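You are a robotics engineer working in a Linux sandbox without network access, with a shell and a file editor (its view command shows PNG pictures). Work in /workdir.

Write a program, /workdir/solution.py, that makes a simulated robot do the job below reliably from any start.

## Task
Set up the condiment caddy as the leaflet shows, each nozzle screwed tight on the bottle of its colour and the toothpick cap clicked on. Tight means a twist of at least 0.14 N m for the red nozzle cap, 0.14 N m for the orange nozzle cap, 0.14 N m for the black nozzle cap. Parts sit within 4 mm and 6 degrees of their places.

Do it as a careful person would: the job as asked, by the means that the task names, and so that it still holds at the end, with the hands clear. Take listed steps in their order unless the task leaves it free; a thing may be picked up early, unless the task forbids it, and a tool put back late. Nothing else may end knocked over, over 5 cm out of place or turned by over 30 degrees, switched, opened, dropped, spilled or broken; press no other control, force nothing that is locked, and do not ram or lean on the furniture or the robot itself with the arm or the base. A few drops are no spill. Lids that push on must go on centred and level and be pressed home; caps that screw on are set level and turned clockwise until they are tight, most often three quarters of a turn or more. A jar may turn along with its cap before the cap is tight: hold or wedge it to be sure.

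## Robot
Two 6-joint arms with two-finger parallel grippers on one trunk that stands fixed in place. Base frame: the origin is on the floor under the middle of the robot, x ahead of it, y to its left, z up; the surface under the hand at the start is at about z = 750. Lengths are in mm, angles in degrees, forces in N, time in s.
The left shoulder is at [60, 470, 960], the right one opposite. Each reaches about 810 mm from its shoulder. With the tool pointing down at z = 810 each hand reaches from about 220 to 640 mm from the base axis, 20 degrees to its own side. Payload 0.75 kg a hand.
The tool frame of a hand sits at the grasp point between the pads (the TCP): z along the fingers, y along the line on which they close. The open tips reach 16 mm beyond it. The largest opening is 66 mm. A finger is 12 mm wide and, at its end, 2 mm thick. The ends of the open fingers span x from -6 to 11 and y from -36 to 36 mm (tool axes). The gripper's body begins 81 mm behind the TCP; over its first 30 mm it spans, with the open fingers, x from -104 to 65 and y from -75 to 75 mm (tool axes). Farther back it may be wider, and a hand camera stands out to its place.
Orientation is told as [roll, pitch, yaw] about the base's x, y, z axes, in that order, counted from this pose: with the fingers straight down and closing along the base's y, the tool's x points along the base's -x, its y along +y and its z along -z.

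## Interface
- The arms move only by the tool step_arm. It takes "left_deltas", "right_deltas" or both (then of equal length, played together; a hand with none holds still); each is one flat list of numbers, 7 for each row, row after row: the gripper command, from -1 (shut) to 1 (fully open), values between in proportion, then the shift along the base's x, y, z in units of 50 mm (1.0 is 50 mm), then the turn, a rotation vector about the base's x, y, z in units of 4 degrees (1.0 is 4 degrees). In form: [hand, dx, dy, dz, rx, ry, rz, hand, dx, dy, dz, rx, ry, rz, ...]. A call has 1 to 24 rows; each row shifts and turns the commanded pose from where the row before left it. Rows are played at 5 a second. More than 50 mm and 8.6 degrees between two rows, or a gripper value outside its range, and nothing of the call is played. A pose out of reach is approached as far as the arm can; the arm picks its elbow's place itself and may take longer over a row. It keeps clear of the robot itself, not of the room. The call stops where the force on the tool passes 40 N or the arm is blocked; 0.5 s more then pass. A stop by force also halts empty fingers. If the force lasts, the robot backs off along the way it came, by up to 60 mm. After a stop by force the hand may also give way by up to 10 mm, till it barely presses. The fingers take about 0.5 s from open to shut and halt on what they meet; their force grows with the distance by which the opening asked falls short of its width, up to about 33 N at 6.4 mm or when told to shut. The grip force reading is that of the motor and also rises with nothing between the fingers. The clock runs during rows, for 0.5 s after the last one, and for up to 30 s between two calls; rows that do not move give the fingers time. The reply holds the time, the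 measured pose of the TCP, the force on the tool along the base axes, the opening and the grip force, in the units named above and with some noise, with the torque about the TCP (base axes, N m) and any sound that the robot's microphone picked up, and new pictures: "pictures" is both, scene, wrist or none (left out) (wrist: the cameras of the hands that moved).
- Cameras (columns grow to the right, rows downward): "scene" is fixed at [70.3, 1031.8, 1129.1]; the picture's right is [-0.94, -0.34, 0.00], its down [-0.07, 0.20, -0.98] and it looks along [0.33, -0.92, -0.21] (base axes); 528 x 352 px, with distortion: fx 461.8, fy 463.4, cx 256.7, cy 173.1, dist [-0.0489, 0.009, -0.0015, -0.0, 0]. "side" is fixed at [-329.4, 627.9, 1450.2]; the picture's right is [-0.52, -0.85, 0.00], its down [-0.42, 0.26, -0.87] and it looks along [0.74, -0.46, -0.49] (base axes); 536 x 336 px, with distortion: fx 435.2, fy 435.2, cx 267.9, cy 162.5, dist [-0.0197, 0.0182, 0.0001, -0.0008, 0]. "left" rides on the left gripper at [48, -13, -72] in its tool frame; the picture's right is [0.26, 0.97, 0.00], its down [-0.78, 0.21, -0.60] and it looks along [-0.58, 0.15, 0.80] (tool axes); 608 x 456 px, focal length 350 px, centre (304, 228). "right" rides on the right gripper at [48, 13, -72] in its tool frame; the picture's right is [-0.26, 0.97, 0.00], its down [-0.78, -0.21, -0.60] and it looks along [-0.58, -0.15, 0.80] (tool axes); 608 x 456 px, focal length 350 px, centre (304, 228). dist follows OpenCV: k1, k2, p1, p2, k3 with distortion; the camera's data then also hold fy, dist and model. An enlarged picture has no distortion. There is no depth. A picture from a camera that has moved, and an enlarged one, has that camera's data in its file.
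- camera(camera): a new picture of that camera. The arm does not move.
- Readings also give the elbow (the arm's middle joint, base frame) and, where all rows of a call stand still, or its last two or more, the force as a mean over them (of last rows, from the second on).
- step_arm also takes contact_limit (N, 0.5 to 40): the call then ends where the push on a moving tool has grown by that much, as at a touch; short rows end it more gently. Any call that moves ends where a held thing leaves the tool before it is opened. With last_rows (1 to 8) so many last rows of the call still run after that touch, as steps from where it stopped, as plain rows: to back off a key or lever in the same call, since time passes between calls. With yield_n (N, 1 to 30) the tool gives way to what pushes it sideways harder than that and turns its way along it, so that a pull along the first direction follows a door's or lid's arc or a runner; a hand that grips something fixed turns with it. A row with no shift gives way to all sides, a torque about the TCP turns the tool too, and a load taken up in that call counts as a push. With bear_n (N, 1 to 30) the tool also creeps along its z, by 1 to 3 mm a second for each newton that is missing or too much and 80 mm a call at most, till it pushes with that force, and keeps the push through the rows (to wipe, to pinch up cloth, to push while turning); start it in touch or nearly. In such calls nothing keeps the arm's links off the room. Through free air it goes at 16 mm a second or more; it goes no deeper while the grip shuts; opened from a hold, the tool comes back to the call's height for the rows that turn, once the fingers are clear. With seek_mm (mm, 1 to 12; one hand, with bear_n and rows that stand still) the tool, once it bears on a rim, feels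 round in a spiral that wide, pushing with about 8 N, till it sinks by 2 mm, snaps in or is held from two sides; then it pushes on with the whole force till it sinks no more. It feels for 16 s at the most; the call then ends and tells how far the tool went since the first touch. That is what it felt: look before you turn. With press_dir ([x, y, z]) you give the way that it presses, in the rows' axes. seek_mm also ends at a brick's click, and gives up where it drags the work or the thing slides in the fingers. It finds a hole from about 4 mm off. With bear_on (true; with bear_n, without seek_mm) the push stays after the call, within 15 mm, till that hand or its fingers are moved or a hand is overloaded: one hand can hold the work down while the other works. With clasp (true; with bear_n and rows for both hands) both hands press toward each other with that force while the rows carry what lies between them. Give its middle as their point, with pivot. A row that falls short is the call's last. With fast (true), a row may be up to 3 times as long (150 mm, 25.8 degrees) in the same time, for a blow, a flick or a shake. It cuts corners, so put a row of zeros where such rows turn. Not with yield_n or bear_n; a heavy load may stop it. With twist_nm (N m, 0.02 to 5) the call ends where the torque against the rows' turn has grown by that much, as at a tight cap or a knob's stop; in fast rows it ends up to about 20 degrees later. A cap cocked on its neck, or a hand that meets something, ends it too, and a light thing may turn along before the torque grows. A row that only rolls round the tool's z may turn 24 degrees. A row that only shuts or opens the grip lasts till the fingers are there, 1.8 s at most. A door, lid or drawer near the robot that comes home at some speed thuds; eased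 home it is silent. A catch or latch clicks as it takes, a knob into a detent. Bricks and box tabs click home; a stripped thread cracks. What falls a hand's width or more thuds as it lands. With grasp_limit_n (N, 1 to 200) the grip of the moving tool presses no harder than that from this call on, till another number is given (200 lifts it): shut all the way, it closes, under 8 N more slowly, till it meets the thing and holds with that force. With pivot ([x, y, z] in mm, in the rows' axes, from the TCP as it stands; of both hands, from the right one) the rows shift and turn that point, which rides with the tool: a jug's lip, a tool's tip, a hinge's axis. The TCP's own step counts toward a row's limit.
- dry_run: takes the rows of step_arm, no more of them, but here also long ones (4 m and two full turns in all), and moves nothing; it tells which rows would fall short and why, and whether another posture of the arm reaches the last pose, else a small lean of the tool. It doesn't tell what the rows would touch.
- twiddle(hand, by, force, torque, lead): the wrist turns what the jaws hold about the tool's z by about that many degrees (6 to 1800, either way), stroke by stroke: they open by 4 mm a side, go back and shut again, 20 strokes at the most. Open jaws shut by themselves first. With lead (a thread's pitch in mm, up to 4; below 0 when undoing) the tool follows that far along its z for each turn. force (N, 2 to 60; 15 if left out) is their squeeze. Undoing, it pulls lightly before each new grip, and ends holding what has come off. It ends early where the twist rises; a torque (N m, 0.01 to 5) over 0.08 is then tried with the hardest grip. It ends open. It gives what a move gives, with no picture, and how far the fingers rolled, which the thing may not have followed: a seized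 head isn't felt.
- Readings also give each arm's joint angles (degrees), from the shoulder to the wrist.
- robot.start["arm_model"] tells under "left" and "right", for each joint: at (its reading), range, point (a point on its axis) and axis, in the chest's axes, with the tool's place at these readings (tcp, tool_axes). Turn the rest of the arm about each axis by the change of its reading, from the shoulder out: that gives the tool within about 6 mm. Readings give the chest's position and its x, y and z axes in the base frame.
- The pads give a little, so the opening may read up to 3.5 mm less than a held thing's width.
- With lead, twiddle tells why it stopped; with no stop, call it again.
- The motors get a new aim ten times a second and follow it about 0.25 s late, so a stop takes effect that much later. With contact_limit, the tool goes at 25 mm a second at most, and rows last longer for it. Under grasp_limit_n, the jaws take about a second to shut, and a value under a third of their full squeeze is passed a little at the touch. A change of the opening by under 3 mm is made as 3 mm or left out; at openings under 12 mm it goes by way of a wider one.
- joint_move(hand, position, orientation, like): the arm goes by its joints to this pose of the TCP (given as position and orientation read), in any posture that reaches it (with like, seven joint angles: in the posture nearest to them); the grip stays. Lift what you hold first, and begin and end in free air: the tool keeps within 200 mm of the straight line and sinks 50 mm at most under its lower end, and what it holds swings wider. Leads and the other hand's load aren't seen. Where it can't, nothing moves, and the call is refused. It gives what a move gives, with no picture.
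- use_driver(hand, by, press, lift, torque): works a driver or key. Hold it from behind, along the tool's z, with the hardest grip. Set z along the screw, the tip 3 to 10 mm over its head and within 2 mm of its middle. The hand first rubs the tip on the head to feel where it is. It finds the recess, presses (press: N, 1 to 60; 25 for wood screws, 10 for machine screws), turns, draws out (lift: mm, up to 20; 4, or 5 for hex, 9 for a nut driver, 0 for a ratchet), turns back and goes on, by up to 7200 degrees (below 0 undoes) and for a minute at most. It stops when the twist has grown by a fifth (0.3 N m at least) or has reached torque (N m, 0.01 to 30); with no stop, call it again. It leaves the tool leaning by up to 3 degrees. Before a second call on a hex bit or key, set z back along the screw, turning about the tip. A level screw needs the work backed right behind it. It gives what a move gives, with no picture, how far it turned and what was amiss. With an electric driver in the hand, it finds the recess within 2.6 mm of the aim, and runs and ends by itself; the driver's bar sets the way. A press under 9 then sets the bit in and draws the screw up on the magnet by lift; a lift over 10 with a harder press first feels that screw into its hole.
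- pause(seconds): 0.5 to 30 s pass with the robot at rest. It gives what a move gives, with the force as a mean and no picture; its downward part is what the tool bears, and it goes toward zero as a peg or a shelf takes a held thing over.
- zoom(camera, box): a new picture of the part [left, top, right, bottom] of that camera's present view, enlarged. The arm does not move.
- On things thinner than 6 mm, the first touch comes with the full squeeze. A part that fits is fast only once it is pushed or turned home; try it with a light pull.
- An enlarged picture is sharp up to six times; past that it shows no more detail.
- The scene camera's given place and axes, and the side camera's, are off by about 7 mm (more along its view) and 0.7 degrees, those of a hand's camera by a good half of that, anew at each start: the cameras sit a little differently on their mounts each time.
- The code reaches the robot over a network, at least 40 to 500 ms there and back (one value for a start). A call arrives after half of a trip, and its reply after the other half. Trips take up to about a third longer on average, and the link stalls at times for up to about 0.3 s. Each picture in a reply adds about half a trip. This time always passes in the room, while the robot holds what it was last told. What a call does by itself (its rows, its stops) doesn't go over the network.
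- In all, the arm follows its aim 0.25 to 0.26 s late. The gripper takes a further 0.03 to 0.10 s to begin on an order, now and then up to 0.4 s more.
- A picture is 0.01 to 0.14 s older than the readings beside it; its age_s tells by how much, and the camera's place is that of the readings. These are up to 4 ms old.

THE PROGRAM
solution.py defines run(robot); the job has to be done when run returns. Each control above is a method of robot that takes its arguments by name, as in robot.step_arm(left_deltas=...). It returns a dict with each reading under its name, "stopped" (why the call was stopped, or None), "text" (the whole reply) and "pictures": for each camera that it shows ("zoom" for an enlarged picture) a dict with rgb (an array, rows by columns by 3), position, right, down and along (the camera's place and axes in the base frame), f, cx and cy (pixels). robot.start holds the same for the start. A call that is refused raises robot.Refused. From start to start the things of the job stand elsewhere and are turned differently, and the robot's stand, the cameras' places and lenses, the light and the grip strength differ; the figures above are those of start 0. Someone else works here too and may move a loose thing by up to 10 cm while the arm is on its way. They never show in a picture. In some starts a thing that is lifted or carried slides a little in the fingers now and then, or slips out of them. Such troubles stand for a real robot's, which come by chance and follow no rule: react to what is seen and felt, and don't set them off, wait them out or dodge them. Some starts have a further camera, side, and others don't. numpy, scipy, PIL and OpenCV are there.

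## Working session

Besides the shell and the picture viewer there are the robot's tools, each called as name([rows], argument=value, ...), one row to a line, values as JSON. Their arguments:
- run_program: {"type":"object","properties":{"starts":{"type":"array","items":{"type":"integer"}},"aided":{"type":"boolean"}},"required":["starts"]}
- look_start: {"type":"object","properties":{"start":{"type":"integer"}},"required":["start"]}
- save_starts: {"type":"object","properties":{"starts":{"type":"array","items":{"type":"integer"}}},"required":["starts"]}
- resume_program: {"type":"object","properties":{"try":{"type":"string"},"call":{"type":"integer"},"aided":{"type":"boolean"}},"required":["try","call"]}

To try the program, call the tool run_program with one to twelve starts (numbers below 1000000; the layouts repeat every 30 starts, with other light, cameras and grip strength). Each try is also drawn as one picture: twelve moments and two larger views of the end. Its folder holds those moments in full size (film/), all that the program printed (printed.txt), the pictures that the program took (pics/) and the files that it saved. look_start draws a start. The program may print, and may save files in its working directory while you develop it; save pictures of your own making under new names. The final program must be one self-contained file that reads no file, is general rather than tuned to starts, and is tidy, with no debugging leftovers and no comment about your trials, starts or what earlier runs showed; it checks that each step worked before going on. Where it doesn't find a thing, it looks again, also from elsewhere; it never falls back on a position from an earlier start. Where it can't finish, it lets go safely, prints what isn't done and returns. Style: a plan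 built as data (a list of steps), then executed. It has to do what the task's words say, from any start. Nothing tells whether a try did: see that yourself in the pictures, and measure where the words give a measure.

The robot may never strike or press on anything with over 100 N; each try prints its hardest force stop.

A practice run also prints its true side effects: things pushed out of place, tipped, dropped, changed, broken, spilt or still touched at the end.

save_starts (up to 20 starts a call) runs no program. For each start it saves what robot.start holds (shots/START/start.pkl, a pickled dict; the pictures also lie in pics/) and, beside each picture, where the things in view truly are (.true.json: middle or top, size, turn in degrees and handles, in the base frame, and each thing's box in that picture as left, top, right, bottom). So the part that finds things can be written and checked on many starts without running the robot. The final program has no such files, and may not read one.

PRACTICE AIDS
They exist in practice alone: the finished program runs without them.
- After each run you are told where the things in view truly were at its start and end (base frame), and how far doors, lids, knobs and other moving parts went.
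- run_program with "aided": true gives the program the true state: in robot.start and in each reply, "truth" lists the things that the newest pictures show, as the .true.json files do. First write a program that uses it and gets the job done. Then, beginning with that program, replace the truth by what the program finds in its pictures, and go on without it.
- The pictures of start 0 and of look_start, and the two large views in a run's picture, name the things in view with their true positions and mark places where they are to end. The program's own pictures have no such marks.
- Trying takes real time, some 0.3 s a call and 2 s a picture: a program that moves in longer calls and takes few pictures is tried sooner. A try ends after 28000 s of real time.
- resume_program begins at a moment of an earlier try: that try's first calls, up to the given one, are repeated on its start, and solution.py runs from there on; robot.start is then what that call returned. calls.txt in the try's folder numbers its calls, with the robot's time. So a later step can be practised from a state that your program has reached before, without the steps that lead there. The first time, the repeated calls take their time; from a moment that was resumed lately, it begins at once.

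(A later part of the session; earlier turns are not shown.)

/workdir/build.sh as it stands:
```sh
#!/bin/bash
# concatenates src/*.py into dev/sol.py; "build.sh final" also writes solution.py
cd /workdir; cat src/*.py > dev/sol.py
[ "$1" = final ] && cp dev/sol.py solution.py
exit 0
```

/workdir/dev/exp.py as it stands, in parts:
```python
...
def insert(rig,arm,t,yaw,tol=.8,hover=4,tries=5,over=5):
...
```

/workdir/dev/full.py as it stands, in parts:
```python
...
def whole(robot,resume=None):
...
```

```bash
cd /workdir; cat src/80_skills.py src/85_fasten.py
```

```text
# ---------------------------------------------------------------- close looks

def sight(rig, views, thing, spread):
    """A thing's pose as close views show it; None if too little of it is in view."""
    others = rig.placed([thing])
    for widening in (1, 3):
        found = fit(views, thing.shape, thing.pose, spread * widening, others, worth=14)
        if found.amount < 20 and widening == 1:
            return None
        share, count = painted(views, thing, found.pose, others)
        if found.support > 0.27 + 0.03 * widening and (share > 0.1 or count < 0.5 or found.support > 0.5):
            return found.pose
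    if not thing.confirmed:
        raise Lost(thing)
    return None


def sight_standing(rig, views, thing):
    """Looks at a thing that stands or lies; returns its pose as these views show it."""
    lean = (1.2 if thing.topple is None and not (thing.seated or lying(thing)) else 0.25) * DEG
    yaw = np.clip(2.5 / thing.shape.radius, 1 * DEG, 5 * DEG) * bool(thing.period or lying(thing))
    doubt = 0.5 if thing.seated else 1
    T = sight(rig, views, thing, freedom(3 * doubt, 1.2 * doubt, lean, yaw * doubt))
    if T is None:
        return thing.pose
    turn = rotvec(T[:3, :3] @ thing.pose[:3, :3].T)[2]
    shift = (apply(T, thing.shape.middle) - thing.middle) * (1 - UP)
    rig.move(thing, shifted(turned(thing.pose, rz(turn), thing.middle), shift))
    return T


def sight_load(rig, views, arm):
    """Measures how a thing sits in the fingers."""
    thing, T, point = arm.load, arm.tool(), apply(arm.hold, arm.grasp.point)
    square = turned(arm.hold, swing(arm.hold[:3, :3] @ arm.grasp.tool[:3, 1], np.eye(3)[1]), point)
    thing.pose = T @ shifted(square, -point * [0, 1, 0])
    turns = T[:3, :3] * np.array([1, 3.5, 1]) * DEG
    swings = np.cross(turns.T, thing.middle - apply(thing.pose, arm.grasp.point)).T
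    spread = np.block([[T[:3, :3] * [2, 0.7, 2], swings], [np.zeros((3, 3)), turns]])
    try:
        seen = sight(rig, views, thing, spread)
    except Lost:
        tries = [fit(views, thing.shape, turned(thing.pose, rot(T[:3, 1] * slip), T[:3, 3]), 2 * spread)
                 for slip in np.arange(-45, 46, 15) * DEG]
        best = max(tries, key=lambda found: found.support * min(found.amount, 40))
        seen = best.pose if best.support > 0.4 else None
    thing.pose = thing.pose if seen is None else seen
    arm.hold = inverse(T) @ thing.pose


def distance(thing, A, B):
    """How far any part of a thing is from one pose to another."""
    return norm(apply(A, thing.shape.corners) - apply(thing.nearest(B, A), thing.shape.corners)).max()


def watch(rig, worker, thing):
    """Posts the other hand where it sees a thing from the side; returns it, or None."""
    arm = rig.other(worker)
    points = apply(thing.pose, thing.shape.skin[::1 + len(thing.shape.skin) // 24])
    blinds = Obstacles([*rig.room.items(), *rig.placed([thing])], worker.balls(worker.q, worker.opening))
    own = unit((worker.tool() @ worker.mount)[:3, 3] - thing.middle)

    def merit(q):
        eye = (arm.tool(q) @ arm.mount)[:3, 3]
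        way = unit(eye - thing.middle)
        rays = points + np.linspace(0.04, 0.9, 16)[:, None, None] * (eye - points)
        seen = (blinds.gaps(rays.reshape(-1, 3)).reshape(16, -1) > 0).all(axis=0).mean()
        broadside = abs(way @ thing.pose[:3, 1]) if thing.period == np.pi else norm(way[:2])
        return (seen + 0.1) * (0.2 + broadside) * (0.2 + norm(np.cross(way, own)))

    choices = viewpoints(rig, arm, thing.middle, (270, 400), 50, 1.25, 55) if arm.load is None else []
    for q in sorted(choices, key=merit)[:-4:-1]:
        if rig.route(arm, q):
            rig.travel(arm, q)
            rig.send(arm, [arm.command])
            return arm
    return None


def look_on(rig, arm, watcher, thing):
    """The view of a hand at work on a thing, and that of its watcher if it has one."""
    around = np.vstack([apply(T, thing.shape.corners) for T in (thing.pose, shifted(thing.goal, -45 * UP))])
    return [rig.snap(arm)] + ([rig.snap(watcher, around)] if watcher else [])


# ---------------------------------------------------------------- taking and leaving

def stand_off(rig, arm, T, distances=(90, 70, STANDOFF, 35, 20)):
    """The farthest clear pose straight behind a tool pose."""
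    obstacles = rig.obstacles()
    for length in distances:
        back = shifted(T, -length * T[:3, 2])
        path = straight(arm, T, back, 20)
        if path and min(rig.gap(arm, q, obstacles, arm.grip) for q in path[len(path) // 2:]) > (
                8 if length > STANDOFF else -5):
            return back
    raise Trouble(f"the {arm.name} hand has no room")


def close_in(rig, arm, thing, P, tool, sighting):
    """Brings open fingers onto a thing, looking at it on the way; None if it has moved.

    P is the thing's pose, in the one of its like turns to which the tool's pose refers.
    """
    expected = thing.pose
    relative = inverse(expected) @ P @ tool
    rig.travel(arm, arm.joints(stand_off(rig, arm, P @ tool), True))
    for length in (22, 0):
        rig.send(arm, [arm.command])
        rig.learn(arm)
        T = sighting(rig, [rig.snap(arm)], thing) @ relative
        if distance(thing, thing.pose, expected) > 9:
            return None
        if length and rig.glide(arm, shifted(T, -length * T[:3, 2]), 70, 1):
            raise Trouble(f"the {arm.name} hand met something near the {thing.name}")
    rig.settle(arm, T, -10 * T[:3, 2], 1.8)
    return T


def shut_on(rig, arm, thing, grasp, T):
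    """Grips a thing with the tool near T, and notes how it sits in the fingers."""
    miss = apply(inverse(T), arm.tool()[:3, 3])
    rig.open(arm, 0, grasp_limit_n=200)
    if not arm.holds(grasp.width):
        raise Lost(thing)
    arm.load, arm.grasp, arm.hold = thing, grasp, shifted(inverse(grasp.tool), -miss * [1, 0, 1])
    thing.pose, thing.seated, thing.confirmed, thing.turned = arm.tool() @ arm.hold, False, False, 0


def take(rig, thing, stance):
    """Picks a thing up."""
    arm, rise = stance.arm, lift_of(thing)
    park(rig, rig.other(arm))
    arm.grip = stance.opening
    T = close_in(rig, arm, thing, stance.pose, stance.grasp.tool, sight_standing)
    if T is not None:
        shut_on(rig, arm, thing, stance.grasp, T)
        rig.glide(arm, shifted(T, rise * UP), 60, 1)
        sight_load(rig, [rig.snap(arm)], arm)


def let_go(rig, arm, opening, pressing=True):
    """Opens the fingers without a jolt and draws them back."""
    arm.aim = arm.q if pressing else arm.aim
    arm.sense, arm.push = np.zeros(6), np.zeros(6)
    rig.play(arm, [arm.aim], 60)
    arm.load = None
    rig.open(arm, max(opening, arm.opening + 6))
    rig.glide(arm, stand_off(rig, arm, arm.tool(arm.aim), (STANDOFF, 35, 20, 10)), 60, 1)


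def hover(rig, arm, T, rise):
    """Carries the load to above a tool pose."""
    park(rig, rig.other(arm))
    for height in (rise + 25, rise):
        q = arm.joints(shifted(T, height * UP), True)
        if q is not None:
            rig.travel(arm, q)
            return
    raise Trouble(f"the {arm.name} arm cannot reach")


def put(rig, thing, stance):
    """Sets a thing down on the table."""
    arm = stance.arm
    hover(rig, arm, stance.tool, 25)
    rig.glide(arm, shifted(stance.tool, 14 * UP), 60, 2)
    rig.learn(arm)
    sight_load(rig, [rig.snap(arm)], arm)
    P = stance.tool @ arm.hold
    if stance.pose[2, 2] > 0.999:
        P = turned(P, swing(P[:3, 2], UP), P[:3, 3])
    rig.glide(arm, shifted(on_table(thing, P), -3.5 * UP) @ inverse(arm.hold), 25, 2)
    P = thing.pose
    if not lying(thing):
        P = turned(P, swing(P[:3, 2], UP), min(apply(P, thing.shape.corners), key=lambda point: point[2]))
    let_go(rig, arm, stance.opening)
    thing.pose = on_table(thing, P)
    sight_standing(rig, [rig.snap(arm)], thing)


def hand_over(rig, thing, stance):
    """Passes a thing to the other hand."""
    taker, giver = stance.arm, rig.other(stance.arm)
    park(rig, taker)
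    q = giver.joints(stance.pose @ inverse(giver.hold), True)
    rig.travel(giver, q)
    rig.send(giver, [giver.command] * 2)
    sight_load(rig, [rig.snap(giver)], giver)

    def sighting(rig, views, thing):
        seen = sight(rig, views, thing, freedom(2.5, 2.5, 1.2 * DEG, 1.2 * DEG))
        return thing.pose if seen is None else seen

    taker.grip = stance.opening
    T = close_in(rig, taker, thing, thing.pose, stance.grasp.tool, sighting)
    shut_on(rig, taker, thing, stance.grasp, T)
    let_go(rig, giver, giver.grasp.width + 22)
    park(rig, giver)
    sight_load(rig, [rig.snap(taker)], taker)


# ---------------------------------------------------------------- seating

def misfit(thing, base, T):
    """How far a pose is from the seat: sideways, upward, and as an angle."""
    local = inverse(base @ thing.seat) @ T
    return (norm(apply(local, thing.shape.middle)[:2]), local[2, 3],
            norm(rotvec(thing.nearest(local, np.eye(4))[:3, :3])))


def line_up(rig, arm, watcher, like):
    """Looks at the load and at its base; returns the tool pose that seats it."""
    thing = arm.load
    views = look_on(rig, arm, watcher, thing)
    sight_load(rig, views, arm)
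    seat = sight_standing(rig, views, thing.base) @ thing.seat
    return thing.nearest(seat, like) @ inverse(arm.hold)


def height_over(arm, T):
    """How far the load is above where it would be with the tool at T."""
    return (arm.tool() @ arm.hold - T @ arm.hold)[2, 3]


def wiggle(rig, arm, T, reach, newtons=6):
    """Rubs the load round on what it rests on, over its seat, while pressing it down."""
    T = shifted(T, height_over(arm, T) * UP)
    point, twist = (T @ arm.hold)[:3, 3], reach / 200 * bool(arm.load.period)
    path = []
    for k, a in enumerate(np.arange(1, 17) * np.pi / 4):
        radius = reach * np.sin(np.pi * (k + 1) / 16) ** 0.5
        ripple = turned(T, rz(twist * np.sin(1.5 * a)), point)
        path += [arm.joints(shifted(ripple, [radius * np.cos(a), radius * np.sin(a), 0]), True)]
    if all(q is not None for q in path):
        arm.bear(arm.hold[:3, 3], newtons)
        rig.send(arm, [arm.command_for(q) for q in path])
        arm.push = np.zeros(6)


def lower(rig, arm, T, height, reaches):
    """Lowers the load toward a height over its seat; tells whether it got near that."""
    rig.glide(arm, shifted(T, height * UP), 35, 1)
    for reach in (*reaches, None):
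        if height_over(arm, T) < max(height + 4, 2):
            return True
        if reach:
            wiggle(rig, arm, T, reach)
    return False


def seat(rig, thing, stance):
    """Lowers a thing into its seat and leaves it there."""
    arm, depth, watcher, snaps = stance.arm, thing.depth, None, rig.snaps
    loosely = thing.shape is BUNDLE
    hover(rig, arm, stance.tool, depth + 25)
    T = stance.tool
    for attempt in range(6):
        rig.glide(arm, shifted(T, (depth + 18) * UP), 60, 2)
        rig.learn(arm)
        if watcher is None and (attempt or thing.topple is None):
            watcher = watch(rig, arm, thing)
        T = line_up(rig, arm, watcher, stance.pose)
        if norm(T[:3, 3] - stance.tool[:3, 3]) > 25:
            raise Trouble(f"the {thing.name} or its seat has shifted")
        rig.settle(arm, shifted(T, (depth + 6) * UP), 10 * UP, thing.slack, arm.hold[:3, 3])
        if lower(rig, arm, T, max(depth - 8, -2), (1.5, 2.5, 3.5)) and depth > 8:
            lower(rig, arm, T, 2 if loosely else -2, (1.0, 2.0))
        T = line_up(rig, arm, watcher, stance.pose)
        aside, above, turn = misfit(thing, T @ arm.hold @ inverse(thing.seat), thing.pose)
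        thing.fastened = thing.shape is JAR_CAP and rig.snaps > snaps
        if thing.fastened or (above < max(2.5, depth / 2 - 3) and aside < 3 + attempt / 2 + 4 * loosely
                              and turn < (4 + attempt / 2) * DEG):
            break
    else:
        rig.glide(arm, shifted(T, (depth + 18) * UP), 60)
        raise Trouble(f"the {thing.name} does not go in")
    if thing.shape is JAR_CAP and not thing.fastened:
        thing.fastened = press_home(rig, arm, arm.hold[:3, 3], (8, 12, 15, 18, 21))
    if loosely:
        rig.settle(arm, shifted(T, UP), 6 * UP, 1.2, arm.hold[:3, 3])
    let_go(rig, arm, stance.opening, not loosely)
    thing.pose = shifted(thing.nearest(thing.goal, thing.pose), -thing.sink * thing.fastened * UP)
    if not loosely:
        check_seat(rig, look_on(rig, arm, watcher, thing), thing)
    if not thing.seated:
        check_seat(rig, views_around(rig, thing.middle, 3), thing)


def centre(rig, thing):
    """Moves a thing that stands loosely in its seat to the middle of it."""
    offset = (thing.goal - thing.pose)[:3, 3] * (1 - UP)
    found = stances(rig, thing, thing.pose, itertools.product(rig.arms, grasps_of(thing, False)), 10)
    if not found:
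        raise Trouble(f"no way is found to take hold of the {thing.name}")
    stance = min(found.values(), key=lambda stance: stance.cost)
    arm, grasp = stance.arm, stance.grasp
    park(rig, rig.other(arm))
    arm.grip = stance.opening
    T = close_in(rig, arm, thing, stance.pose, grasp.tool, sight_standing)
    if T is not None:
        shut_on(rig, arm, thing, grasp, T)
        T = shifted(T @ inverse(arm.hold @ grasp.tool), offset + 2 * UP)
        rig.settle(arm, T, 6 * UP, 1.0, arm.hold[:3, 3])
        let_go(rig, arm, stance.opening, False)
        thing.pose = thing.nearest(thing.goal, thing.pose)
        check_seat(rig, views_around(rig, thing.middle, 3), thing)


def check_seat(rig, views, thing):
    """Notes whether views show a thing in its seat."""
    base = sight_standing(rig, views, thing.base)
    T = sight(rig, views, thing, freedom(1.5, 2, 2 * DEG, 2 * DEG * bool(thing.period)))
    if T is None:
        T = base @ inverse(thing.base.pose) @ thing.pose
    aside, above, turn = misfit(thing, base, T)
    thing.seated = aside < (2.6 if thing.shape is BUNDLE else 3.3) and above < 3 and turn < 5 * DEG
    T = thing.base.pose @ inverse(base) @ T
    if above < 3 and turn < 5 * DEG:
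        T = turned(T, swing(T[:3, 2], UP), apply(T, thing.shape.middle))
        T[2, 3] = np.clip(T[2, 3], thing.goal[2, 3] - thing.sink, thing.goal[2, 3])
    rig.move(thing, T)


# ---------------------------------------------------------------- pressing home and screwing tight

PITCH, THREAD = 4.0, 540  # mm for each turn, and degrees until a nozzle is down
SQUEEZE = 19  # N: fingers that grip no harder slip on a tight nozzle before its thread suffers
TIGHT = 0.18  # N m
PLAY = 6 * DEG  # how far a bottle is turned back to stand square in its pocket again


def press_home(rig, arm, point, forces):
    """Presses straight down, harder and harder, with a point on the tool; tells whether it clicked."""
    arm.aim, snaps = arm.q, rig.snaps
    for newtons in forces:
        arm.bear(point, newtons)
        if rig.play(arm, [arm.aim], 25, 2) or rig.snaps > snaps:
            break
    return rig.snaps > snaps


def sight_cap(rig, views, cap):
    """Looks at a cap on its neck; returns its pose as these views show it."""
    base = sight_standing(rig, views, cap.base)
    T = sight(rig, views, cap, freedom(0.8, 1.5, 1.2 * DEG))
    if T is None:
        return cap.pose
    cap.pose = cap.base.pose @ inverse(base) @ T
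    return T


def click(rig, cap):
    """Presses a cap that lies on its jar home with the fingertips."""
    top = cap.shape.high * UP
    pokes = [Grasp(pose(tool_axes(0, tilt * DEG), top) @ pose(p=(-PAD, 0, -TIP)), top, 0)
             for tilt in range(-60, 61, 10)]
    found = stances(rig, cap, cap.pose, itertools.product(rig.arms, pokes), 10, (0,))
    if not found:
        raise Trouble(f"no way is found to press the {cap.name}")
    stance = min(found.values(), key=lambda stance: stance.cost)
    park(rig, rig.other(stance.arm))
    stance.arm.grip = 0
    if close_in(rig, stance.arm, cap, stance.pose, stance.grasp.tool, sight_cap) is not None:
        clicked = press_home(rig, stance.arm, (PAD, 0, TIP), (10, 16, 22, 27, 32))
        let_go(rig, stance.arm, 20)
        check_seat(rig, [rig.snap(stance.arm)], cap)
        cap.fastened = cap.seated and (clicked or misfit(cap, cap.base.pose, cap.pose)[1] < -cap.sink / 2)


def screw(rig, nozzle):
    """Turns a nozzle clockwise, stroke by stroke, until it is down and resists."""
    _, arm, tools = plan_strokes(rig, nozzle)
    if arm is None:
        raise Trouble(f"no way is found to turn the {nozzle.name}")
    planned, opening = nozzle.goal[:3, 3] - 3 * UP, nozzle.grips[0].width + 13

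    def arc(T, steps, lead=0.0):
        path = [arm.joints(shifted(tool, T[:3, 3] - planned - k * lead * UP), True)
                for k, tool in enumerate(tools[:steps + 1])]
        if any(q is None for q in path):
            raise Trouble(f"the {arm.name} arm cannot reach")
        return path

    park(rig, rig.other(arm))
    arm.grip, most = opening, len(tools) - 1
    T = close_in(rig, arm, nozzle, np.eye(4), shifted(tools[-1], nozzle.pose[:3, 3] - planned), sight_cap)
    if T is None:
        return
    rig.learn(arm, 0.6)
    near, far, T, steps, firm = arm.bias, arm.bias, nozzle.pose, most, 0
    for stroke in range(THREAD // (10 * most) + 7):
        if rig.play(arm, arc(T, steps)[::-1], 100, 2, bias=near):
            raise Trouble(f"the {arm.name} hand was stopped at the {nozzle.name}")
        rig.learn(arm, 0.6 if stroke else 1)
        T = sight_cap(rig, [rig.snap(arm)], nozzle)
        rig.settle(arm, arm.tool(arc(T, 0)[0]), -8 * tools[0][:3, 2], 1.6, tries=2)
        rig.open(arm, 0, grasp_limit_n=SQUEEZE)
        if not arm.holds(nozzle.grips[0].width):
            raise Lost(nozzle)
        near, left, before = arm.bias, THREAD - nozzle.turned, arm.tool()
        steps = int(np.clip(round(left / 10 + 2.5), 3, most))
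        lead = PITCH / 360 * np.clip(left / steps, 0, 10)
        arm.bear((PAD, 0, 0), 2.5)
        resisted = rig.play(arm, arc(T, steps, lead)[1:], 100, 2,
                            bias=near + (far - near) * steps / most, twist_nm=TIGHT)
        turn = -rotvec(arm.tool()[:3, :3] @ before[:3, :3].T)[2] / DEG
        nozzle.turned, steps = nozzle.turned + turn, int(np.clip(round(turn / 10), 0, most))
        twisted(rig, arm, nozzle, resisted)
        arm.push = np.zeros(6)
        T, nozzle.pose = (shifted(P, -lead * steps * UP) for P in (T, nozzle.pose))
        firm += nozzle.turned > THREAD + (-15 if resisted else 10)
        if (firm > 1 and resisted) or firm > 2:
            rig.glide(arm, turned(arm.tool(arm.aim), rz(PLAY), T[:3, 3]), 35, 1)
            break
        rig.open(arm, opening)
    let_go(rig, arm, opening)
    sight_cap(rig, [rig.snap(arm)], nozzle)
    nozzle.fastened = misfit(nozzle, nozzle.base.pose, nozzle.pose)[1] < -0.6 * nozzle.sink
    if not nozzle.fastened:
        nozzle.turned = THREAD * max(0, -misfit(nozzle, nozzle.base.pose, nozzle.pose)[1]) / nozzle.sink
        raise Trouble(f"the {nozzle.name} has not gone down")


def twisted(*a):
    pass
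```

```bash
cd /workdir; cat src/70_plan.py src/90_job.py
```

```text
# ---------------------------------------------------------------- choosing grasps

STANDOFF = 50.0
TO_TAKE, TO_LEAVE = (20, 14, 9), (14, 9, 3)  # how much wider than a thing the fingers may open


@dataclass(eq=False)
class Grasp:
    """tool: the tool's pose in the thing's frame; point: where it holds the thing."""
    tool: np.ndarray
    point: np.ndarray
    width: float
    cost: float = 0.0

    @property
    def tilt(self):
        return angle(self.tool[:3, 2], -UP)


@dataclass
class Stance:
    """An arm with a grasp on a thing that is at a pose, its fingers opening so wide."""
    arm: Arm
    grasp: Grasp
    pose: np.ndarray
    opening: float
    cost: float

    @property
    def tool(self):
        return self.pose @ self.grasp.tool


def lying(thing):
    return thing.pose[2, 2] < 0.7


def grasps_of(thing, fine):
    """Grasps that keep the hand clear of the thing itself and the fingertips above its foot."""
    itself, found = Obstacles([(thing.shape, np.eye(4))]), []
    steepest = 150 if lying(thing) else 70
    for grip, tilt in itertools.product(thing.grips, range(-steepest, steepest + 1, 5 if fine else 10)):
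        point = np.array([grip.x, 0, grip.z])
        for bite in np.arange(grip.bite, 2.9, -0.5) if fine or grip.cost < 2 else ():
            T = pose(tool_axes(grip.spin, tilt * DEG), point) @ pose(p=(-PAD, 0, bite - TIP))
            centres, radii = hand_balls(T, grip.width + 10)
            gaps = itself.gaps(centres, radii, floor=False)
            if gaps[:FINGERS_END].min() > 2 and gaps[FINGERS_END:].min() > 3 and centres[:6, 2].min() > 2.5:
                found.append(Grasp(T, point, grip.width, grip.cost))
                break
    return found


def posture_cost(q):
    """Grows with a tilted tool, a stretched arm and joints near their ends."""
    _, wrist, T = chain(q)
    tilt = np.arccos(np.clip(-T[2, 2], -1, 1))
    room = np.minimum(q - JOINT_LOW, JOINT_HIGH - q)[3:] / DEG
    return (0.8 * (tilt / (50 * DEG)) ** 2 + max(0, norm(wrist) - LONGEST + 30) ** 2 / 900
            + (np.maximum(0, 1 - room / [50, 15, 35]) ** 2).sum() + 0.1 * abs(q[5]) + 0.1 * abs(q[3]))


def squeeze_cost(arm, q, opening, obstacles):
    """Grows as the hand comes near other things; infinite if it would touch them."""
    centres, radii = arm.balls(q, opening)
    gaps, heights = obstacles.gaps(centres, radii, floor=False), centres[:, 2] - radii - TABLE
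    fingers, body = gaps[:FINGERS_END].min(), np.minimum(gaps, heights)[FINGERS_END:].min()
    if min(fingers, heights.min()) < 2 or body < 3:
        return np.inf
    return 2.5 * max(0, 1 - fingers / 9) ** 2 + 3 * max(0, 1 - body / 18) ** 2


def best_stance(arm, grasp, poses, obstacles, rise, spares):
    """The best of the poses for coming in with open fingers and for rising with the thing."""
    reachable, best = [], None
    for P in poses:
        T = P @ grasp.tool
        q = arm.joints(T) if T[2, 2] < 0.05 else None
        if q is not None:
            reachable.append((posture_cost(q) + grasp.cost, P, T, q))
    for cost, P, T, q in sorted(reachable, key=lambda item: item[0]):
        for spare, extra in zip(spares, (0, 0.3, 1)):
            if best is not None and cost + extra >= best.cost:
                break
            opening = min(WIDEST, grasp.width + spare)
            tight = squeeze_cost(arm, q, opening, obstacles)
            if tight == np.inf or (best is not None and cost + extra + tight >= best.cost):
                continue
            ways = [(arm.joints(shifted(T, way * share)), width) for share in (0.3, 0.6, 1)
                    for way, width in ((-STANDOFF * T[:3, 2], opening), (rise * UP, grasp.width))]
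            if any(way is None or abs(way - q).max() > 50 * DEG for way, _ in ways):
                break
            tight = max([tight] + [squeeze_cost(arm, way, width, obstacles) for way, width in ways])
            if tight < np.inf and (best is None or cost + extra + tight < best.cost):
                best = Stance(arm, grasp, P, opening, cost + extra + tight)
    return best


def stances(rig, thing, T, among, rise, spares=TO_TAKE, strain=0.0):
    """For each (arm, grasp) that can hold the thing at a pose, the best way to do so.

    With strain, the fingers meet the thing askew by that angle and turn it as they take it.
    """
    obstacles, variants, found = rig.obstacles(but=[thing]), thing.variants(T), {}
    axis = T[:3, 0] if thing.topple is None and not lying(thing) else UP
    for arm, grasp in among:
        poses = variants if not strain else [
            turned(P, rot(axis * turn), apply(P, grasp.point)) for P in variants for turn in (strain, -strain)]
        stance = best_stance(arm, grasp, poses, obstacles, rise, spares)
        if stance:
            found[arm, grasp] = stance
    return found


def seats(rig, thing, among):
    return stances(rig, thing, thing.goal, among, thing.depth + 25, TO_LEAVE)


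def lift_of(thing):
    """How far a thing is raised straight up to be free of what it stands in."""
    if thing.base.pose is not None and norm(thing.pose[:2, 3] - thing.goal[:2, 3]) < 15:
        return max(30, thing.goal[2, 3] + thing.depth + 15 - thing.pose[2, 3])
    return 30


def cheapest(found, count=7):
    """Only the few best stances of each arm."""
    ranked = sorted(found, key=lambda key: found[key].cost)
    return [key for arm in dict.fromkeys(key[0] for key in ranked) for key in
            [key for key in ranked if key[0] is arm][:count]]


def free_spots(rig, thing, arms, count):
    """Roomy places on the table within reach of these arms."""
    spots = table_grid(rig.table[0] + 40, rig.table[1] - 40)[::2, ::2].reshape(-1, 3)
    room = rig.obstacles(but=[thing]).gaps(spots + 12 * UP, floor=False) - norm(thing.shape.high[:2])
    far = np.max([norm((spots - arm.shoulder)[:, :2]) for arm in arms], axis=0)
    score = (np.minimum(room, 75) - 0.25 * np.maximum(far - 540, 0) - 0.4 * np.maximum(380 - far, 0)
             - 0.02 * norm(spots - thing.middle) - 999 * (room < 9))
    chosen = []
    for k in np.argsort(-score)[:2000]:
        if len(chosen) < count and room[k] >= 9 and all(norm(spots[k] - old) > 45 for old in chosen):
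            chosen.append(spots[k])
    return chosen


def on_table(thing, T):
    return shifted(T, (TABLE - apply(T, thing.shape.corners)[:, 2].min()) * UP)


def put_stance(rig, arm, thing, grasp, spot, rest, yaw=None):
    """How to set a thing down; one that rights itself may be let go while it still leans."""
    leans = [0.0]
    if rest[2, 2] > 0.9 and thing.topple and grasp.tilt > 45 * DEG:
        leans = thing.topple * np.array([0.3, 0.65, 1])
    hinge = unit(np.cross(grasp.tool[:3, 2], -UP))
    obstacles, best = rig.obstacles(but=[thing]), None
    for lean in leans:
        poses = [on_table(thing, P @ pose(rot(lean * hinge)))
                 for a in (np.arange(0, thing.period or 0.1, 15 * DEG) if yaw is None else [yaw])
                 for P in thing.variants(pose(rz(a), spot) @ rest)]
        stance = best_stance(arm, grasp, poses, obstacles, 25, TO_LEAVE)
        if stance:
            stance.cost += 2 * lean ** 2
            best = stance if best is None or stance.cost < best.cost else best
    return best


def via_table(rig, thing, picks, places):
    """The best way to stand the thing on the table where the next transfer seats it."""
    best, takers = (np.inf, None), cheapest(places)
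    givers = cheapest({key: picks[key] for key in picks if key[1].tilt <= 65 * DEG + thing.topple})
    for giver, taker in itertools.product(rig.arms, repeat=2):
        first, second = ([key for key in keys if key[0] is arm]
                         for keys, arm in ((givers, giver), (takers, taker)))
        for spot in free_spots(rig, thing, [giver, taker], 5) if first and second else ():
            for yaw in np.arange(0, thing.period or 0.1, 15 * DEG):
                onward = stances(rig, thing, pose(rz(yaw), spot), second, 30)
                rest = min([9.0 if lying(thing) else np.inf] + [
                    stance.cost + places[key].cost for key, stance in onward.items()])
                for key in first:
                    if picks[key].cost + rest < best[0]:
                        put = put_stance(rig, giver, thing, key[1], spot, np.eye(4), yaw)
                        if put and picks[key].cost + put.cost + rest < best[0]:
                            best = picks[key].cost + put.cost + rest, (picks[key], put)
    return best


def turn_round(rig, thing, picks, grasps):
    """The best way to lay a lying thing down again so that it can be stood up."""
    best = (np.inf, None)
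    rest = pose(ry(angle(thing.pose[:3, 2], UP)), (-thing.shape.middle[2] / 3, 0, 0))
    righting = [grasp for grasp in grasps if grasp.tilt <= 55 * DEG + thing.topple]
    for arm in dict.fromkeys(key[0] for key in picks):
        for spot, yaw in itertools.product(free_spots(rig, thing, [arm], 3), np.arange(12) * 30 * DEG):
            laid = on_table(thing, pose(rz(yaw), spot) @ rest)
            onward = stances(rig, thing, laid, [(arm, grasp) for grasp in righting[::2]], 30)
            for key in cheapest(picks, 4) if onward else ():
                cost = 8 + picks[key].cost + min(stance.cost for stance in onward.values())
                if key[0] is arm and cost < best[0]:
                    put = put_stance(rig, arm, thing, key[1], spot, rest, yaw)
                    if put and cost + put.cost < best[0]:
                        best = cost + put.cost, (picks[key], put)
    return best


def hands_apart(first, second):
    """The least space between two hands that are both on a thing."""
    (a, ra), (b, rb) = (hand_balls(grasp.tool, grasp.width + 16) for grasp in (first, second))
    return (cdist(a, b) - ra[:, None] - rb).min()


def meeting(thing, giver, given, taker, taken, obstacles):
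    """The best place in the air for two hands to hold a thing, pointing at each other."""
    across = given.tool[:3, 2] - taken.tool[:3, 2]
    down = given.tool[:3, 2] + taken.tool[:3, 2] - 0.2 * UP if thing.topple is None else -UP
    down = unit(down - across * (across @ down) / (across @ across) * (thing.topple is None))
    across = unit(across - down * (across @ down))
    inward = np.array([0, -giver.side, 0])
    square = (np.array([inward, -UP, np.cross(inward, -UP)]).T
              @ np.array([across, down, np.cross(across, down)]))
    best = None
    for x, z, roll in itertools.product((330, 400), (960, 1030), (0, -25, -50)):
        R = ry(roll * DEG * (thing.topple is None)) @ square
        P, cost = pose(R, np.array([x, 0, z]) - R @ (given.point + taken.point) / 2), 0.0
        for arm, T in ((giver, P @ given.tool), (taker, P @ taken.tool)):
            q, away = arm.joints(T), arm.joints(shifted(T, -STANDOFF * T[:3, 2]))
            if q is None or away is None:
                break
            cost += 0.5 * posture_cost(q) + squeeze_cost(arm, q, WIDEST, obstacles)
        else:
            if cost < (best.cost if best else np.inf):
                best = Stance(taker, taken, P, min(WIDEST, taken.width + 20), cost)
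    return best


def via_hands(rig, thing, picks, places):
    """The best way to pass the thing to the other hand."""
    best, obstacles, tried = (np.inf, None), rig.obstacles(but=[thing]), 0
    pairs = [(pick.cost + place.cost, pick, place) for pick in picks.values()
             for place in places.values() if pick.arm is not place.arm]
    for cost, pick, place in sorted(pairs, key=lambda pair: pair[0])[:2500]:
        if cost + 1 >= best[0] or tried > 60:
            break
        for variant in thing.variants(np.eye(4))[::1 if thing.period else 6]:
            grasp = place.grasp
            taken = Grasp(variant @ grasp.tool, apply(variant, grasp.point), grasp.width)
            apart = hands_apart(pick.grasp, taken)
            total = cost + 4 * max(0, 1 - apart / 25) ** 2
            if apart >= 9 and total + 1 < best[0]:
                tried += 1
                meet = meeting(thing, pick.arm, pick.grasp, place.arm, taken, obstacles)
                if meet and total + meet.cost < best[0] and obstacles.gaps(
                        apply(meet.pose, thing.shape.skin)).min() > 25:
                    best = total + meet.cost, (pick, meet)
    return best


def ways_on(rig, thing, picks, places, grasps):
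    """The ways to go on from these picks: (cost, "seat" | "table" | "hands", pick, where to)."""
    ways = [(picks[key].cost + places[key].cost, "seat", picks[key], places[key])
            for key in picks if key in places]
    detours = [("hands", via_hands, places)]
    if thing.topple is not None:
        detours = [("table", via_table, places),
                   ("table", turn_round, grasps) if lying(thing) else detours[0]]
    for rank, (kind, detour, onward) in enumerate(detours):
        if min([way[0] for way in ways], default=np.inf) > 5 + 7 * rank:
            cost, found = detour(rig, thing, picks, onward)
            if found:
                ways.append((cost + 2 + 2 * rank, kind, *found))
    return ways


def plan_transfer(rig, thing):
    """The best next move for a thing; awkward grasps are tried only if plain ones fail."""
    ways = []
    for level, strain in enumerate((0, 0, 8, 15, 22, 30, 40, 50, 62)):
        if level < 2:
            grasps = grasps_of(thing, level > 0)
            everyone = list(itertools.product(rig.arms, grasps))
            places = seats(rig, thing, everyone)
        picks = stances(rig, thing, thing.pose, everyone, lift_of(thing), TO_TAKE, strain * DEG)
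        ways += [(cost + strain / 3, *way) for cost, *way in ways_on(rig, thing, picks, places, grasps)]
        if ways and min(way[0] for way in ways) < 9 + 2.5 * level:
            break
    if not ways:
        raise Trouble(f"no way is found to carry the {thing.name}")
    return min(ways, key=lambda way: way[0])


def plan_onward(rig, thing, arm):
    """The best next move for a thing as it really sits in a hand."""
    key = arm, Grasp(inverse(arm.hold), arm.grasp.point, arm.grasp.width)
    picks = {key: Stance(*key, thing.pose, arm.opening, 0.0)}
    with rig.lenient(1.5):
        ways = [(place.cost, "seat", place) for place in seats(rig, thing, [key]).values()]
    for fine in (False, True):
        if min([way[0] for way in ways], default=np.inf) > 6 + 5 * fine:
            grasps = grasps_of(thing, fine)
            places = seats(rig, thing, itertools.product(rig.arms, grasps))
            ways += [(cost + 2, kind, to) for cost, kind, _, to in ways_on(rig, thing, picks, places, grasps)]
    if not ways:
        raise Trouble(f"the {thing.name} cannot be carried on as it is held")
    return min(ways, key=lambda way: way[0])[1:]


def best_order(rig, things):
    """The order in which the things, once seated, are least in the way of those that follow."""
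    kept = {thing: thing.pose for thing in things}

    @functools.cache
    def cost(thing, before):
        for other in things:
            other.pose = other.goal if other in before else kept[other]
        if thing.shape is NOZZLE:
            return plan_strokes(rig, thing)[0]
        near = min(rig.arms, key=lambda arm: norm(arm.shoulder - thing.middle))
        grasps = [grasp for grasp in grasps_of(thing, False) if grasp.tool[0, 2] >= 0]
        places = seats(rig, thing, itertools.product(rig.arms, grasps))
        return min([30] + [place.cost + 4 * (place.arm is not near) for place in places.values()])

    order = min(itertools.permutations(things), key=lambda order: sum(
        cost(thing, frozenset(order[:k])) for k, thing in enumerate(order)))
    for thing in things:
        thing.pose = kept[thing]
    return order


def plan_strokes(rig, nozzle):
    """The arm and the arc of tool poses with which a nozzle is best turned clockwise."""
    best, obstacles, grip = (99.0, None, None), rig.obstacles(but=[nozzle]), nozzle.grips[0]
    point = nozzle.goal[:3, 3] + (grip.z - 3) * UP
    for arm, tilt in itertools.product(rig.arms, range(-40, 66, 5)):
        tools = [pose(tool_axes(a * DEG, tilt * DEG), point) @ pose(p=(-PAD, 0, grip.bite - TIP))
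                 for a in heading(point - arm.shoulder) / DEG + 180 * (tilt < 0) + np.arange(90, -91, -10)]
        joints = [arm.joints(T) for T in tools]
        costs = [np.inf if q is None else posture_cost(q)
                 + squeeze_cost(arm, q, grip.width + 12, obstacles) for q in joints]
        for first, last in itertools.combinations(range(len(tools)), 2):
            if not 3 <= last - first <= 12 or max(costs[first:last + 1]) == np.inf:
                continue
            if abs(np.diff(joints[first:last + 1], axis=0)).max() > 25 * DEG:
                continue
            cost = max(costs[first:last + 1]) + 14 / (last - first)
            if cost < best[0] and all(arm.joints(shifted(T, -STANDOFF * T[:3, 2])) is not None
                                      for T in (tools[first], tools[last])):
                best = cost, arm, tools[first:last + 1]
    return best


# ---------------------------------------------------------------- the job

PLAN = [  # the leaflet's steps; the things of one step may come in any order
    ("back row", ["pot", "cup", "tissue box"]),
    ("lid on the pot", ["lid"]),
    ("front row", ["red bottle", "orange bottle", "black bottle", "jar"]),
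    ("nozzles screwed on", ["red nozzle", "orange nozzle", "black nozzle"]),
    ("cap clicked on", ["jar cap"]),
    ("handle in its slot", ["handle"]),
    ("table number in the handle", ["card"]),
    ("chopsticks in the cup", ["chopsticks"])]


def withdraw(rig, arm):
    """Opens an empty hand and takes it up and away."""
    arm.load = None
    if arm.grip < arm.opening + 3:
        rig.open(arm, arm.opening + 14)
    for way in (-STANDOFF * arm.tool()[:3, 2], 60 * UP):
        T = shifted(arm.tool(arm.aim), way)
        if T[2, 3] < TABLE + 260 and straight(arm, arm.tool(arm.aim), T) and rig.glide(arm, T):
            return


def put_away(rig, arm):
    """Leaves what a hand holds on the table, standing or lying."""
    thing = arm.load
    grasp = Grasp(inverse(arm.hold), arm.grasp.point, arm.grasp.width)
    rests = [np.eye(4)] * (thing.topple is not None) + [
        rest for rest in (*thing.rests, *thing.falls) if rest[2, 2] < 0.7]
    for rest, spot in itertools.product(rests, free_spots(rig, thing, [arm], 6)):
        for yaw in np.arange(0, 360 if rest[2, 2] < 0.7 else 1, 30):
            stance = put_stance(rig, arm, thing, grasp, spot, rest, yaw * DEG)
            if stance:
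                return put(rig, thing, stance)
    raise Trouble(f"no place is found to leave the {thing.name}")


def recover(rig, trouble, bumped):
    """Gets ready to go on after something went wrong."""
    rig.unknown = NOT_YET_SEEN if rig.table is None else []
    for arm in rig.arms:
        arm.push = np.zeros(6)
        if arm.load is None or not arm.holds(arm.grasp.width):
            withdraw(rig, arm)
    if isinstance(trouble, Lost) and not rig.holder(trouble.thing):
        rig.forget(trouble.thing)
    if bumped:
        take_stock(rig)


def done(thing):
    return thing.seated and (thing.fastened or not thing.sink)


def advance(rig, thing):
    """Makes the next move toward having a thing in its seat, and fast there."""
    arm = rig.holder(thing)
    lost = [other for other in (thing.base.base, thing.base, thing) if other and other.pose is None]
    if lost:
        locate(rig, lost[0])
    elif thing.base.grips and not thing.base.seated:
        put_away(rig, arm) if arm else advance(rig, thing.base)
    elif thing.seated:
        (screw if thing.shape is NOZZLE else click)(rig, thing)
    elif arm is None and thing.shape is BUNDLE and distance(thing, thing.pose, thing.goal) < 8:
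        centre(rig, thing)
    elif arm is None:
        take(rig, thing, plan_transfer(rig, thing)[2])
    else:
        kind, stance = plan_onward(rig, thing, arm)
        {"seat": seat, "table": put, "hands": hand_over}[kind](rig, thing, stance)


def persist(rig, action, finished, patience=6):
    """Repeats an action until it has had its effect, recovering from troubles in between."""
    trouble, bumps, allowed = None, rig.bumps, rig.bumps + 3
    for _ in range(25):
        try:
            if trouble:
                bumped, bumps = rig.bumps > bumps, rig.bumps
                recover(rig, trouble, bumped)
            if finished() or patience == 0 or rig.bumps >= allowed:
                return
            trouble = None
            action()
        except Trouble as latest:
            print(f"Trouble: {latest}.")
            trouble, patience = latest, max(patience - 1, 0)


def free_hands(rig):
    for arm in rig.arms:
        persist(rig, lambda: put_away(rig, arm), lambda: arm.load is None, 2)


def inspect(rig, things):
    """Looks over the caddy for whether these things still are in their seats."""
    views = views_around(rig, rig.things["caddy"].middle + 70 * UP, 4, (260, 360))
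    for thing in things:
        if thing.seated and thing.base.pose is not None:
            try:
                check_seat(rig, views, thing)
            except Lost as lost:
                rig.forget(lost.thing)


def carry_out(rig, things):
    """Does one of the leaflet's steps."""
    things = [thing for thing in things if not done(thing)]
    if len(things) > 1 and all(thing.base.pose is not None and thing.pose is not None for thing in things):
        things = best_order(rig, things)
    for thing in things:
        if thing.base.seated or not thing.base.grips:
            persist(rig, lambda: advance(rig, thing), lambda: done(thing))
            free_hands(rig)


def run(robot):
    rig = Rig(robot)
    steps = [(name, [rig.things[thing] for thing in things]) for name, things in PLAN]
    parts = [thing for _, things in steps for thing in things]
    persist(rig, lambda: look_round(rig), lambda: rig.table is not None, 3)
    for _ in range(3 if rig.table is not None else 0):
        for _, things in steps:
            carry_out(rig, things)
        with contextlib.suppress(Trouble):
            inspect(rig, parts)
        if all(map(done, parts)):
            break
    for arm in rig.arms:
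        with contextlib.suppress(Trouble):
            park(rig, arm)
    for name, things in steps:
        for thing in itertools.filterfalse(done, things):
            print(f"Not done: {name} ({thing.name}).")
```

```bash
cd /workdir; cat src/60_calibrate.py; grep -c . dev/plan_all.txt; grep -n "FAIL" dev/plan_all.txt | head; tail -32 dev/plan_all.txt | cut -c1-260; pgrep -af plan_test
```

```text
# ---------------------------------------------------------------- calibrating on the caddy

ERROR_SPREAD = np.r_[np.array([1.5, 1.5, 2, 3, 3, 3]) * DEG, [3] * 3, [0.4 * DEG] * 3,
                     [3] * 3, [0.8 * DEG] * 3]


def tool_axes(azimuth, tilt, lean=0.0, spin=0.0):
    """The tool pointing down, then tipped outward along an azimuth."""
    return rz(azimuth) @ ry(-tilt) @ rx(lean) @ TOOL_DOWN @ rz(spin)


def aimed(arm, target, distance, axes):
    """Joint angles that show a point a little above the middle of the hand's picture."""
    ray = axes @ arm.mount[:3, :3] @ unit(np.array([0, -0.18, 1]))
    return arm.joints(pose(axes, target - distance * ray - axes @ arm.mount[:3, 3]))


def viewpoints(rig, arm, target, distances, count, wide=1.0, room=30):
    """Random clear postures from which the hand's camera is turned to a point."""
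    obstacles, found = rig.obstacles(arm), []
    outward = heading(target - arm.shoulder)
    for _ in range(count * 15):
        axes = tool_axes(outward + wide * RANDOM.uniform(-60, 60) * DEG,
                         RANDOM.uniform(-35, 35) * DEG, wide * RANDOM.uniform(-25, 25) * DEG)
        q = aimed(arm, target, RANDOM.uniform(*distances), axes)
        if q is not None and rig.gap(arm, q, obstacles, None, arm.load, arm.hold) > room:
            found.append(q)
            if len(found) == count:
                break
    return found


def park(rig, arm):
    """Moves an arm out of the other's way."""
    place = arm.shoulder + [270, -30 * arm.side, 110]
    q = arm.joints(pose(tool_axes(0, 0), place))
    if abs(q - arm.aim).max() > 2 * DEG:
        rig.travel(arm, q)


def caddy_candidates(view):
    """Poses at which the picture shows dark pockets in a bright top, laid out as the caddy's."""
    cell, half = 3.0, 56
    xs, ys = np.arange(120, 860, cell), np.arange(-520, 320, cell)
    plane = np.stack([*np.meshgrid(xs, ys), np.full((len(ys), len(xs)), TABLE + CADDY_TOP)], -1)
    light = np.log(lookup(view.image, view.project(plane)[0])[..., :2].sum(2) + 20)
    detail = np.clip(light - cv2.GaussianBlur(light, (0, 0), 6), -0.25, 0.25)
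    drawn = np.zeros((2 * half + 1,) * 2, np.float32)
    for x, y, *size in [(0, 0, 135, 80, 0), *POCKETS.values()]:
        corners = ring(0, *size, x=x, y=y)[:, :2] / cell + half
        cv2.fillPoly(drawn, [(corners * 8).astype(np.int32)], float(size[0] == 135), shift=3)
    drawn -= cv2.GaussianBlur(drawn, (0, 0), 4)
    found = []
    for yaw, scale in itertools.product(range(0, 360, 5), (0.94, 1, 1.06)):
        turn = cv2.getRotationMatrix2D((half, half), -yaw, scale)
        match = cv2.matchTemplate(detail, cv2.warpAffine(drawn, turn, drawn.shape), cv2.TM_CCORR)
        _, score, _, (column, row) = cv2.minMaxLoc(match)
        top = plane[row + half, column + half]
        top = top + (top - view.camera[:3, 3]) * (1 / scale - 1)
        found.append((score / scale, pose(rz(yaw * DEG), top - CADDY_TOP * UP)))
    return [T for _, T in sorted(found, key=lambda item: -item[0])[:5]]


def sight_caddy(view, guess, spread):
    """The caddy's pose as one picture alone shows it."""
    best = fit([view], CADDY, guess, spread) if guess is not None else Fit(None)
    if best.support < 0.5:
        best = max([best] + [fit([view], CADDY, T, freedom(5, 9, 2.5 * DEG, 2.5 * DEG))
                             for T in caddy_candidates(view)], key=lambda found: found.support)
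    if best.support > 0.25:
        best = fit([view], CADDY, best.pose, freedom(3, 4, DEG, DEG), passes=(0.4, 0, 0), blur=0)
    return best


def adjust(rig, sightings, state):
    """Finds the caddy's place and both arms' errors from what the cameras saw of the caddy."""
    spread = np.r_[500, 500, 10, ERROR_SPREAD, ERROR_SPREAD]

    def adopt(x):
        rig.things["caddy"].pose = pose(rz(x[2]), (x[0], x[1], TABLE))
        for arm, errors in zip(rig.arms, x[3:].reshape(2, -1)):
            arm.set_errors(errors)

    def residuals(scaled):
        adopt(scaled * spread)
        caddy, out = rig.things["caddy"].pose, [scaled]
        for arm, q, seen, weights in sightings:
            T = arm.tool(q) @ arm.mount @ seen
            miss = weights @ np.r_[apply(T, CADDY.middle) - apply(caddy, CADDY.middle),
                                   rotvec(T[:3, :3] @ caddy[:3, :3].T)]
            out.append(miss / (1 + miss @ miss / 30) ** 0.25)
        return np.concatenate(out)

    state = least_squares(residuals, state / spread, max_nfev=12).x * spread
    adopt(state)
    return state


def calibrate(rig, count=8):
    """Looks at the caddy from many sides with each hand; returns the views."""
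    caddy, sightings, shots, state = rig.things["caddy"], [], [], None
    floor = np.diag([0.25] * 3 + [0.05 * DEG] * 3) ** 2
    for arm in rig.arms[::-1]:
        park(rig, rig.other(arm))
        used = []
        for _ in range(2 * count):
            if caddy.pose is None:
                target = np.array([490, -100, TABLE]) + RANDOM.normal(0, 8, 3) * len(shots) * (1 - UP)
                choices = viewpoints(rig, arm, target, (400, 460), 20, 0.4)
                q = max(choices, key=lambda q: -(arm.tool(q) @ arm.mount)[2, 2])
            else:
                choices = viewpoints(rig, arm, caddy.middle, (240, 400), 40, min(1, 0.4 + len(used) / 3))
                q = max(choices, key=lambda q: min(
                    norm((q - old) * [2, 1.5, 1.5, 1, 1, 0.6]) for old in used or [-q]))
            rig.travel(arm, q)
            rig.send(arm, [arm.command] * 2)
            view = rig.snap(arm)
            q = arm.joints(view.camera @ inverse(arm.mount))
            q = arm.q if q is None else q
            shots.append((arm, q, view))
            doubt = 1 / (1 + len(used))
            seen = sight_caddy(view, caddy.pose, freedom(14, 10, 2.5 * DEG, 2.5 * DEG) * doubt)
            if seen.support < 0.4:
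                continue
            used.append(q)
            weights = np.linalg.cholesky(np.linalg.inv(
                4 * np.linalg.inv(seen.information + 1e-6 * np.eye(6)) + floor)).T
            sightings.append((arm, q, inverse(view.camera) @ seen.pose, weights))
            if state is None:
                state = np.r_[seen.pose[:2, 3], heading(seen.pose[:3, 0]), np.zeros(36)]
            state = adjust(rig, sightings, state)
            if len(used) == count:
                break
        if len(used) < 4:
            raise Trouble("the caddy is not to be seen")
    for arm, q, view in shots:
        view.camera, view.screens = arm.tool(q) @ arm.mount, arm.fingers(arm.tool(q), arm.opening)
    for arm in rig.arms:
        around = [view.colours(apply(caddy.pose, ring(0, 170))[None]) for by, _, view in shots if by is arm]
        arm.gain *= TABLE_COLOUR / np.median(np.vstack([rgb[seen] for rgb, seen in around]), axis=0)
    return [view for _, _, view in shots]


23
1:0 22s rN:L80=3 @R10/120/1 |oN:L70=4 @R0/120/1 |kN:FAIL(to ca) |handle:L60>6 |card:L40>5 
0 22s rN:L80=3 @R10/120/1 |oN:L70=4 @R0/120/1 |kN:FAIL(to ca) |handle:L60>6 |card:L40>5 
1 39s rN:L80=6 @L10/120/1 |oN:R70=3 @R10/120/1 |kN:L70=3 @R0/120/1 |handle:L20>5 |chop:R90=5 
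2 94s rN:L135_13 L70=3 @R0/120/1 |oN:L60=3 @R0/120/1 |kN:L70_5 R20=0 @R0/120/1 |handle:L30>5 |chop:R90=5 
3 22s kB:L0_3 R30=1 |kN:L70=3 @R40/100/2 |oN:L90_7 R20=0 @R25/100/2 |rN:L80_4 R10=0 @R15/120/2 |jar cap:R50=5 |handle:L15>16 |card:L15>10 
4 23s pot:R50=4 |lid:R0_3 L30=1 |oN:L70=3 @L25/100/2 |rN:L70=3 @L15/100/2 |kN:L80=3 @R15/120/1 |handle:L20>5 |card:L20>5 
5 81s oN:L125_13 L80=3 @R0/120/1 |rN:L80=3 @L0/120/1 |kN:L80=4 @R0/120/1 |handle:L40>6 |chop:L50=7 
6 39s rB:L10_2 R0=0 |kB:R40_3 R0=0 |rN:L115_13 L80_4 R0=0 @R0/120/1 |oN:L90_7 R10=0 @R0/120/1 |kN:L80_4 R0=0 @R0/120/1 |handle:L60>6 |card:L40>5 
7 38s oB:L0_3 R20=0 |kB:L30_4 R10=0 |rN:L115_13 L80=3 @R35/80/2 |oN:L90_9 R20=0 @R30/120/2 |kN:L70_4 R10=0 @R10/120/1 |handle:L0>19 |card:L5>14 |chop:R90=7 
8 32s rN:L80=3 @L10/120/1 |kN:L90_8 R0=0 @R0/120/1 |oN:L60=5 @R0/120/1 |handle:L20>5 
9 40s jar:R10_3 L30=1 |oB:L0_3 R40=1 |rB:L0_3 R20=0 |kN:L115_13 L80=3 @R45/60/4 |oN:L10_3 R30=1 @R35/80/2 |rN:L70_7 R20=0 @R30/120/2 |jar cap:R10_4 L30=1 |handle:L15>9 |card:L20>5 
10 24s kB:R55=9 |rN:L70=3 @R30/100/2 |oN:R80=3 @R20/120/2 |kN:R70=3 @R0/120/1 |handle:L35>11 |card:L40>5 |chop:R110>7 
11 27s oB:L10_3 R30=1 |rB:L40_4 R20=1 |jar:R10_2 L20=0 |oN:L70=4 @R40/100/2 |rN:L80_5 R20=0 @R30/120/2 |kN:L70=3 @L40/80/3 |jar cap:R0_3 L20=1 
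12 22s kB:L30_4 R30=1 |oB:L0_5 R30=2 |rN:L70=3 @R0/120/1 |kN:L60=4 @R30/120/2 |oN:L70=4 @R5/120/1 |jar cap:R50=5 |handle:L50>6 
13 23s tis:R0_4 R40=1 |jar:R50=4 |kB:L0_3 R40=1 |oB:L10_3 R20=0 |rB:L10_2 R10=0 |kN:L90_8 R40=1 @R40/60/3 |oN:R70=3 @R30/100/2 |rN:L80_5 R10=0 @R10/120/1 |jar cap:R10_5 L50=3 |handle:L40>6 |card:L30>5 
14 22s oB:L0_4 R40=2 |kB:L50=8 |jar:R0_3 L40=1 |kN:R70=4 @R45/60/4 |oN:L70_6 R30=1 @R40/80/3 |rN:L70_5 R20=0 @R35/100/2 |handle:L55=13 |card:L40>6 
15 51s tis:R30_4 L20=1 |kN:L120_13 L80=3 @R35/100/2 |oN:L70=3 @R15/120/2 |rN:L80=3 @R0/120/1 |jar cap:R50=6 |chop:L60=4 
16 89s oB:L0_3 R30=1 |rB:L20_3 R30=1 |kN:L80=3 @R35/100/2 |oN:L70=3 @R20/120/2 |rN:L115_13 L110_13 L115_12 L115_12 L115_12 @R0/120/1 |handle:L30=10 
17 23s oB:L10_2 R0=0 |rN:R70=3 @R15/120/2 |oN:L90=5 @R0/120/1 |kN:L70=4 @R0/120/1 |handle:L30>5 |card:L30>5 
18 44s rN:L80=4 @L0/120/1 |oN:L80=3 @L0/120/1 |kN:L75_8 L10=0 @R0/120/1 |chop:L30=6 
19 40s rN:L70=3 @R10/120/1 |oN:R115_13 R80=3 @R0/120/1 |kN:L80=5 @R0/120/1 |handle:L30>5 
20 31s oB:L50=8 |rN:L90=8 @R25/100/2 |oN:L70=3 @R10/120/1 |kN:L80_4 R0=0 @R0/120/1 |handle:L40>5 |chop:R100>5 
21 20s pot:R10_4 L30=2 |lid:R10_3 L30=1 |kB:L35=7 |oN:L80=3 @L30/100/2 |rN:L80=3 @L15/120/2 |kN:L80=3 @R30/100/2 |handle:L30>5 |card:L60=4 
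22 18s rN:L70=4 @L30/120/2 |oN:L80=3 @R5/120/1 |kN:L70=3 @R0/120/1 |handle:L30>8 
```

```bash
cd /workdir; ./build.sh; cat > solution.py <<'E'
import sys;sys.path.insert(0,'/workdir/dev')
from full import *
@guarded
def run(robot):
    whole(robot)
E
```

```text
(no output)
```

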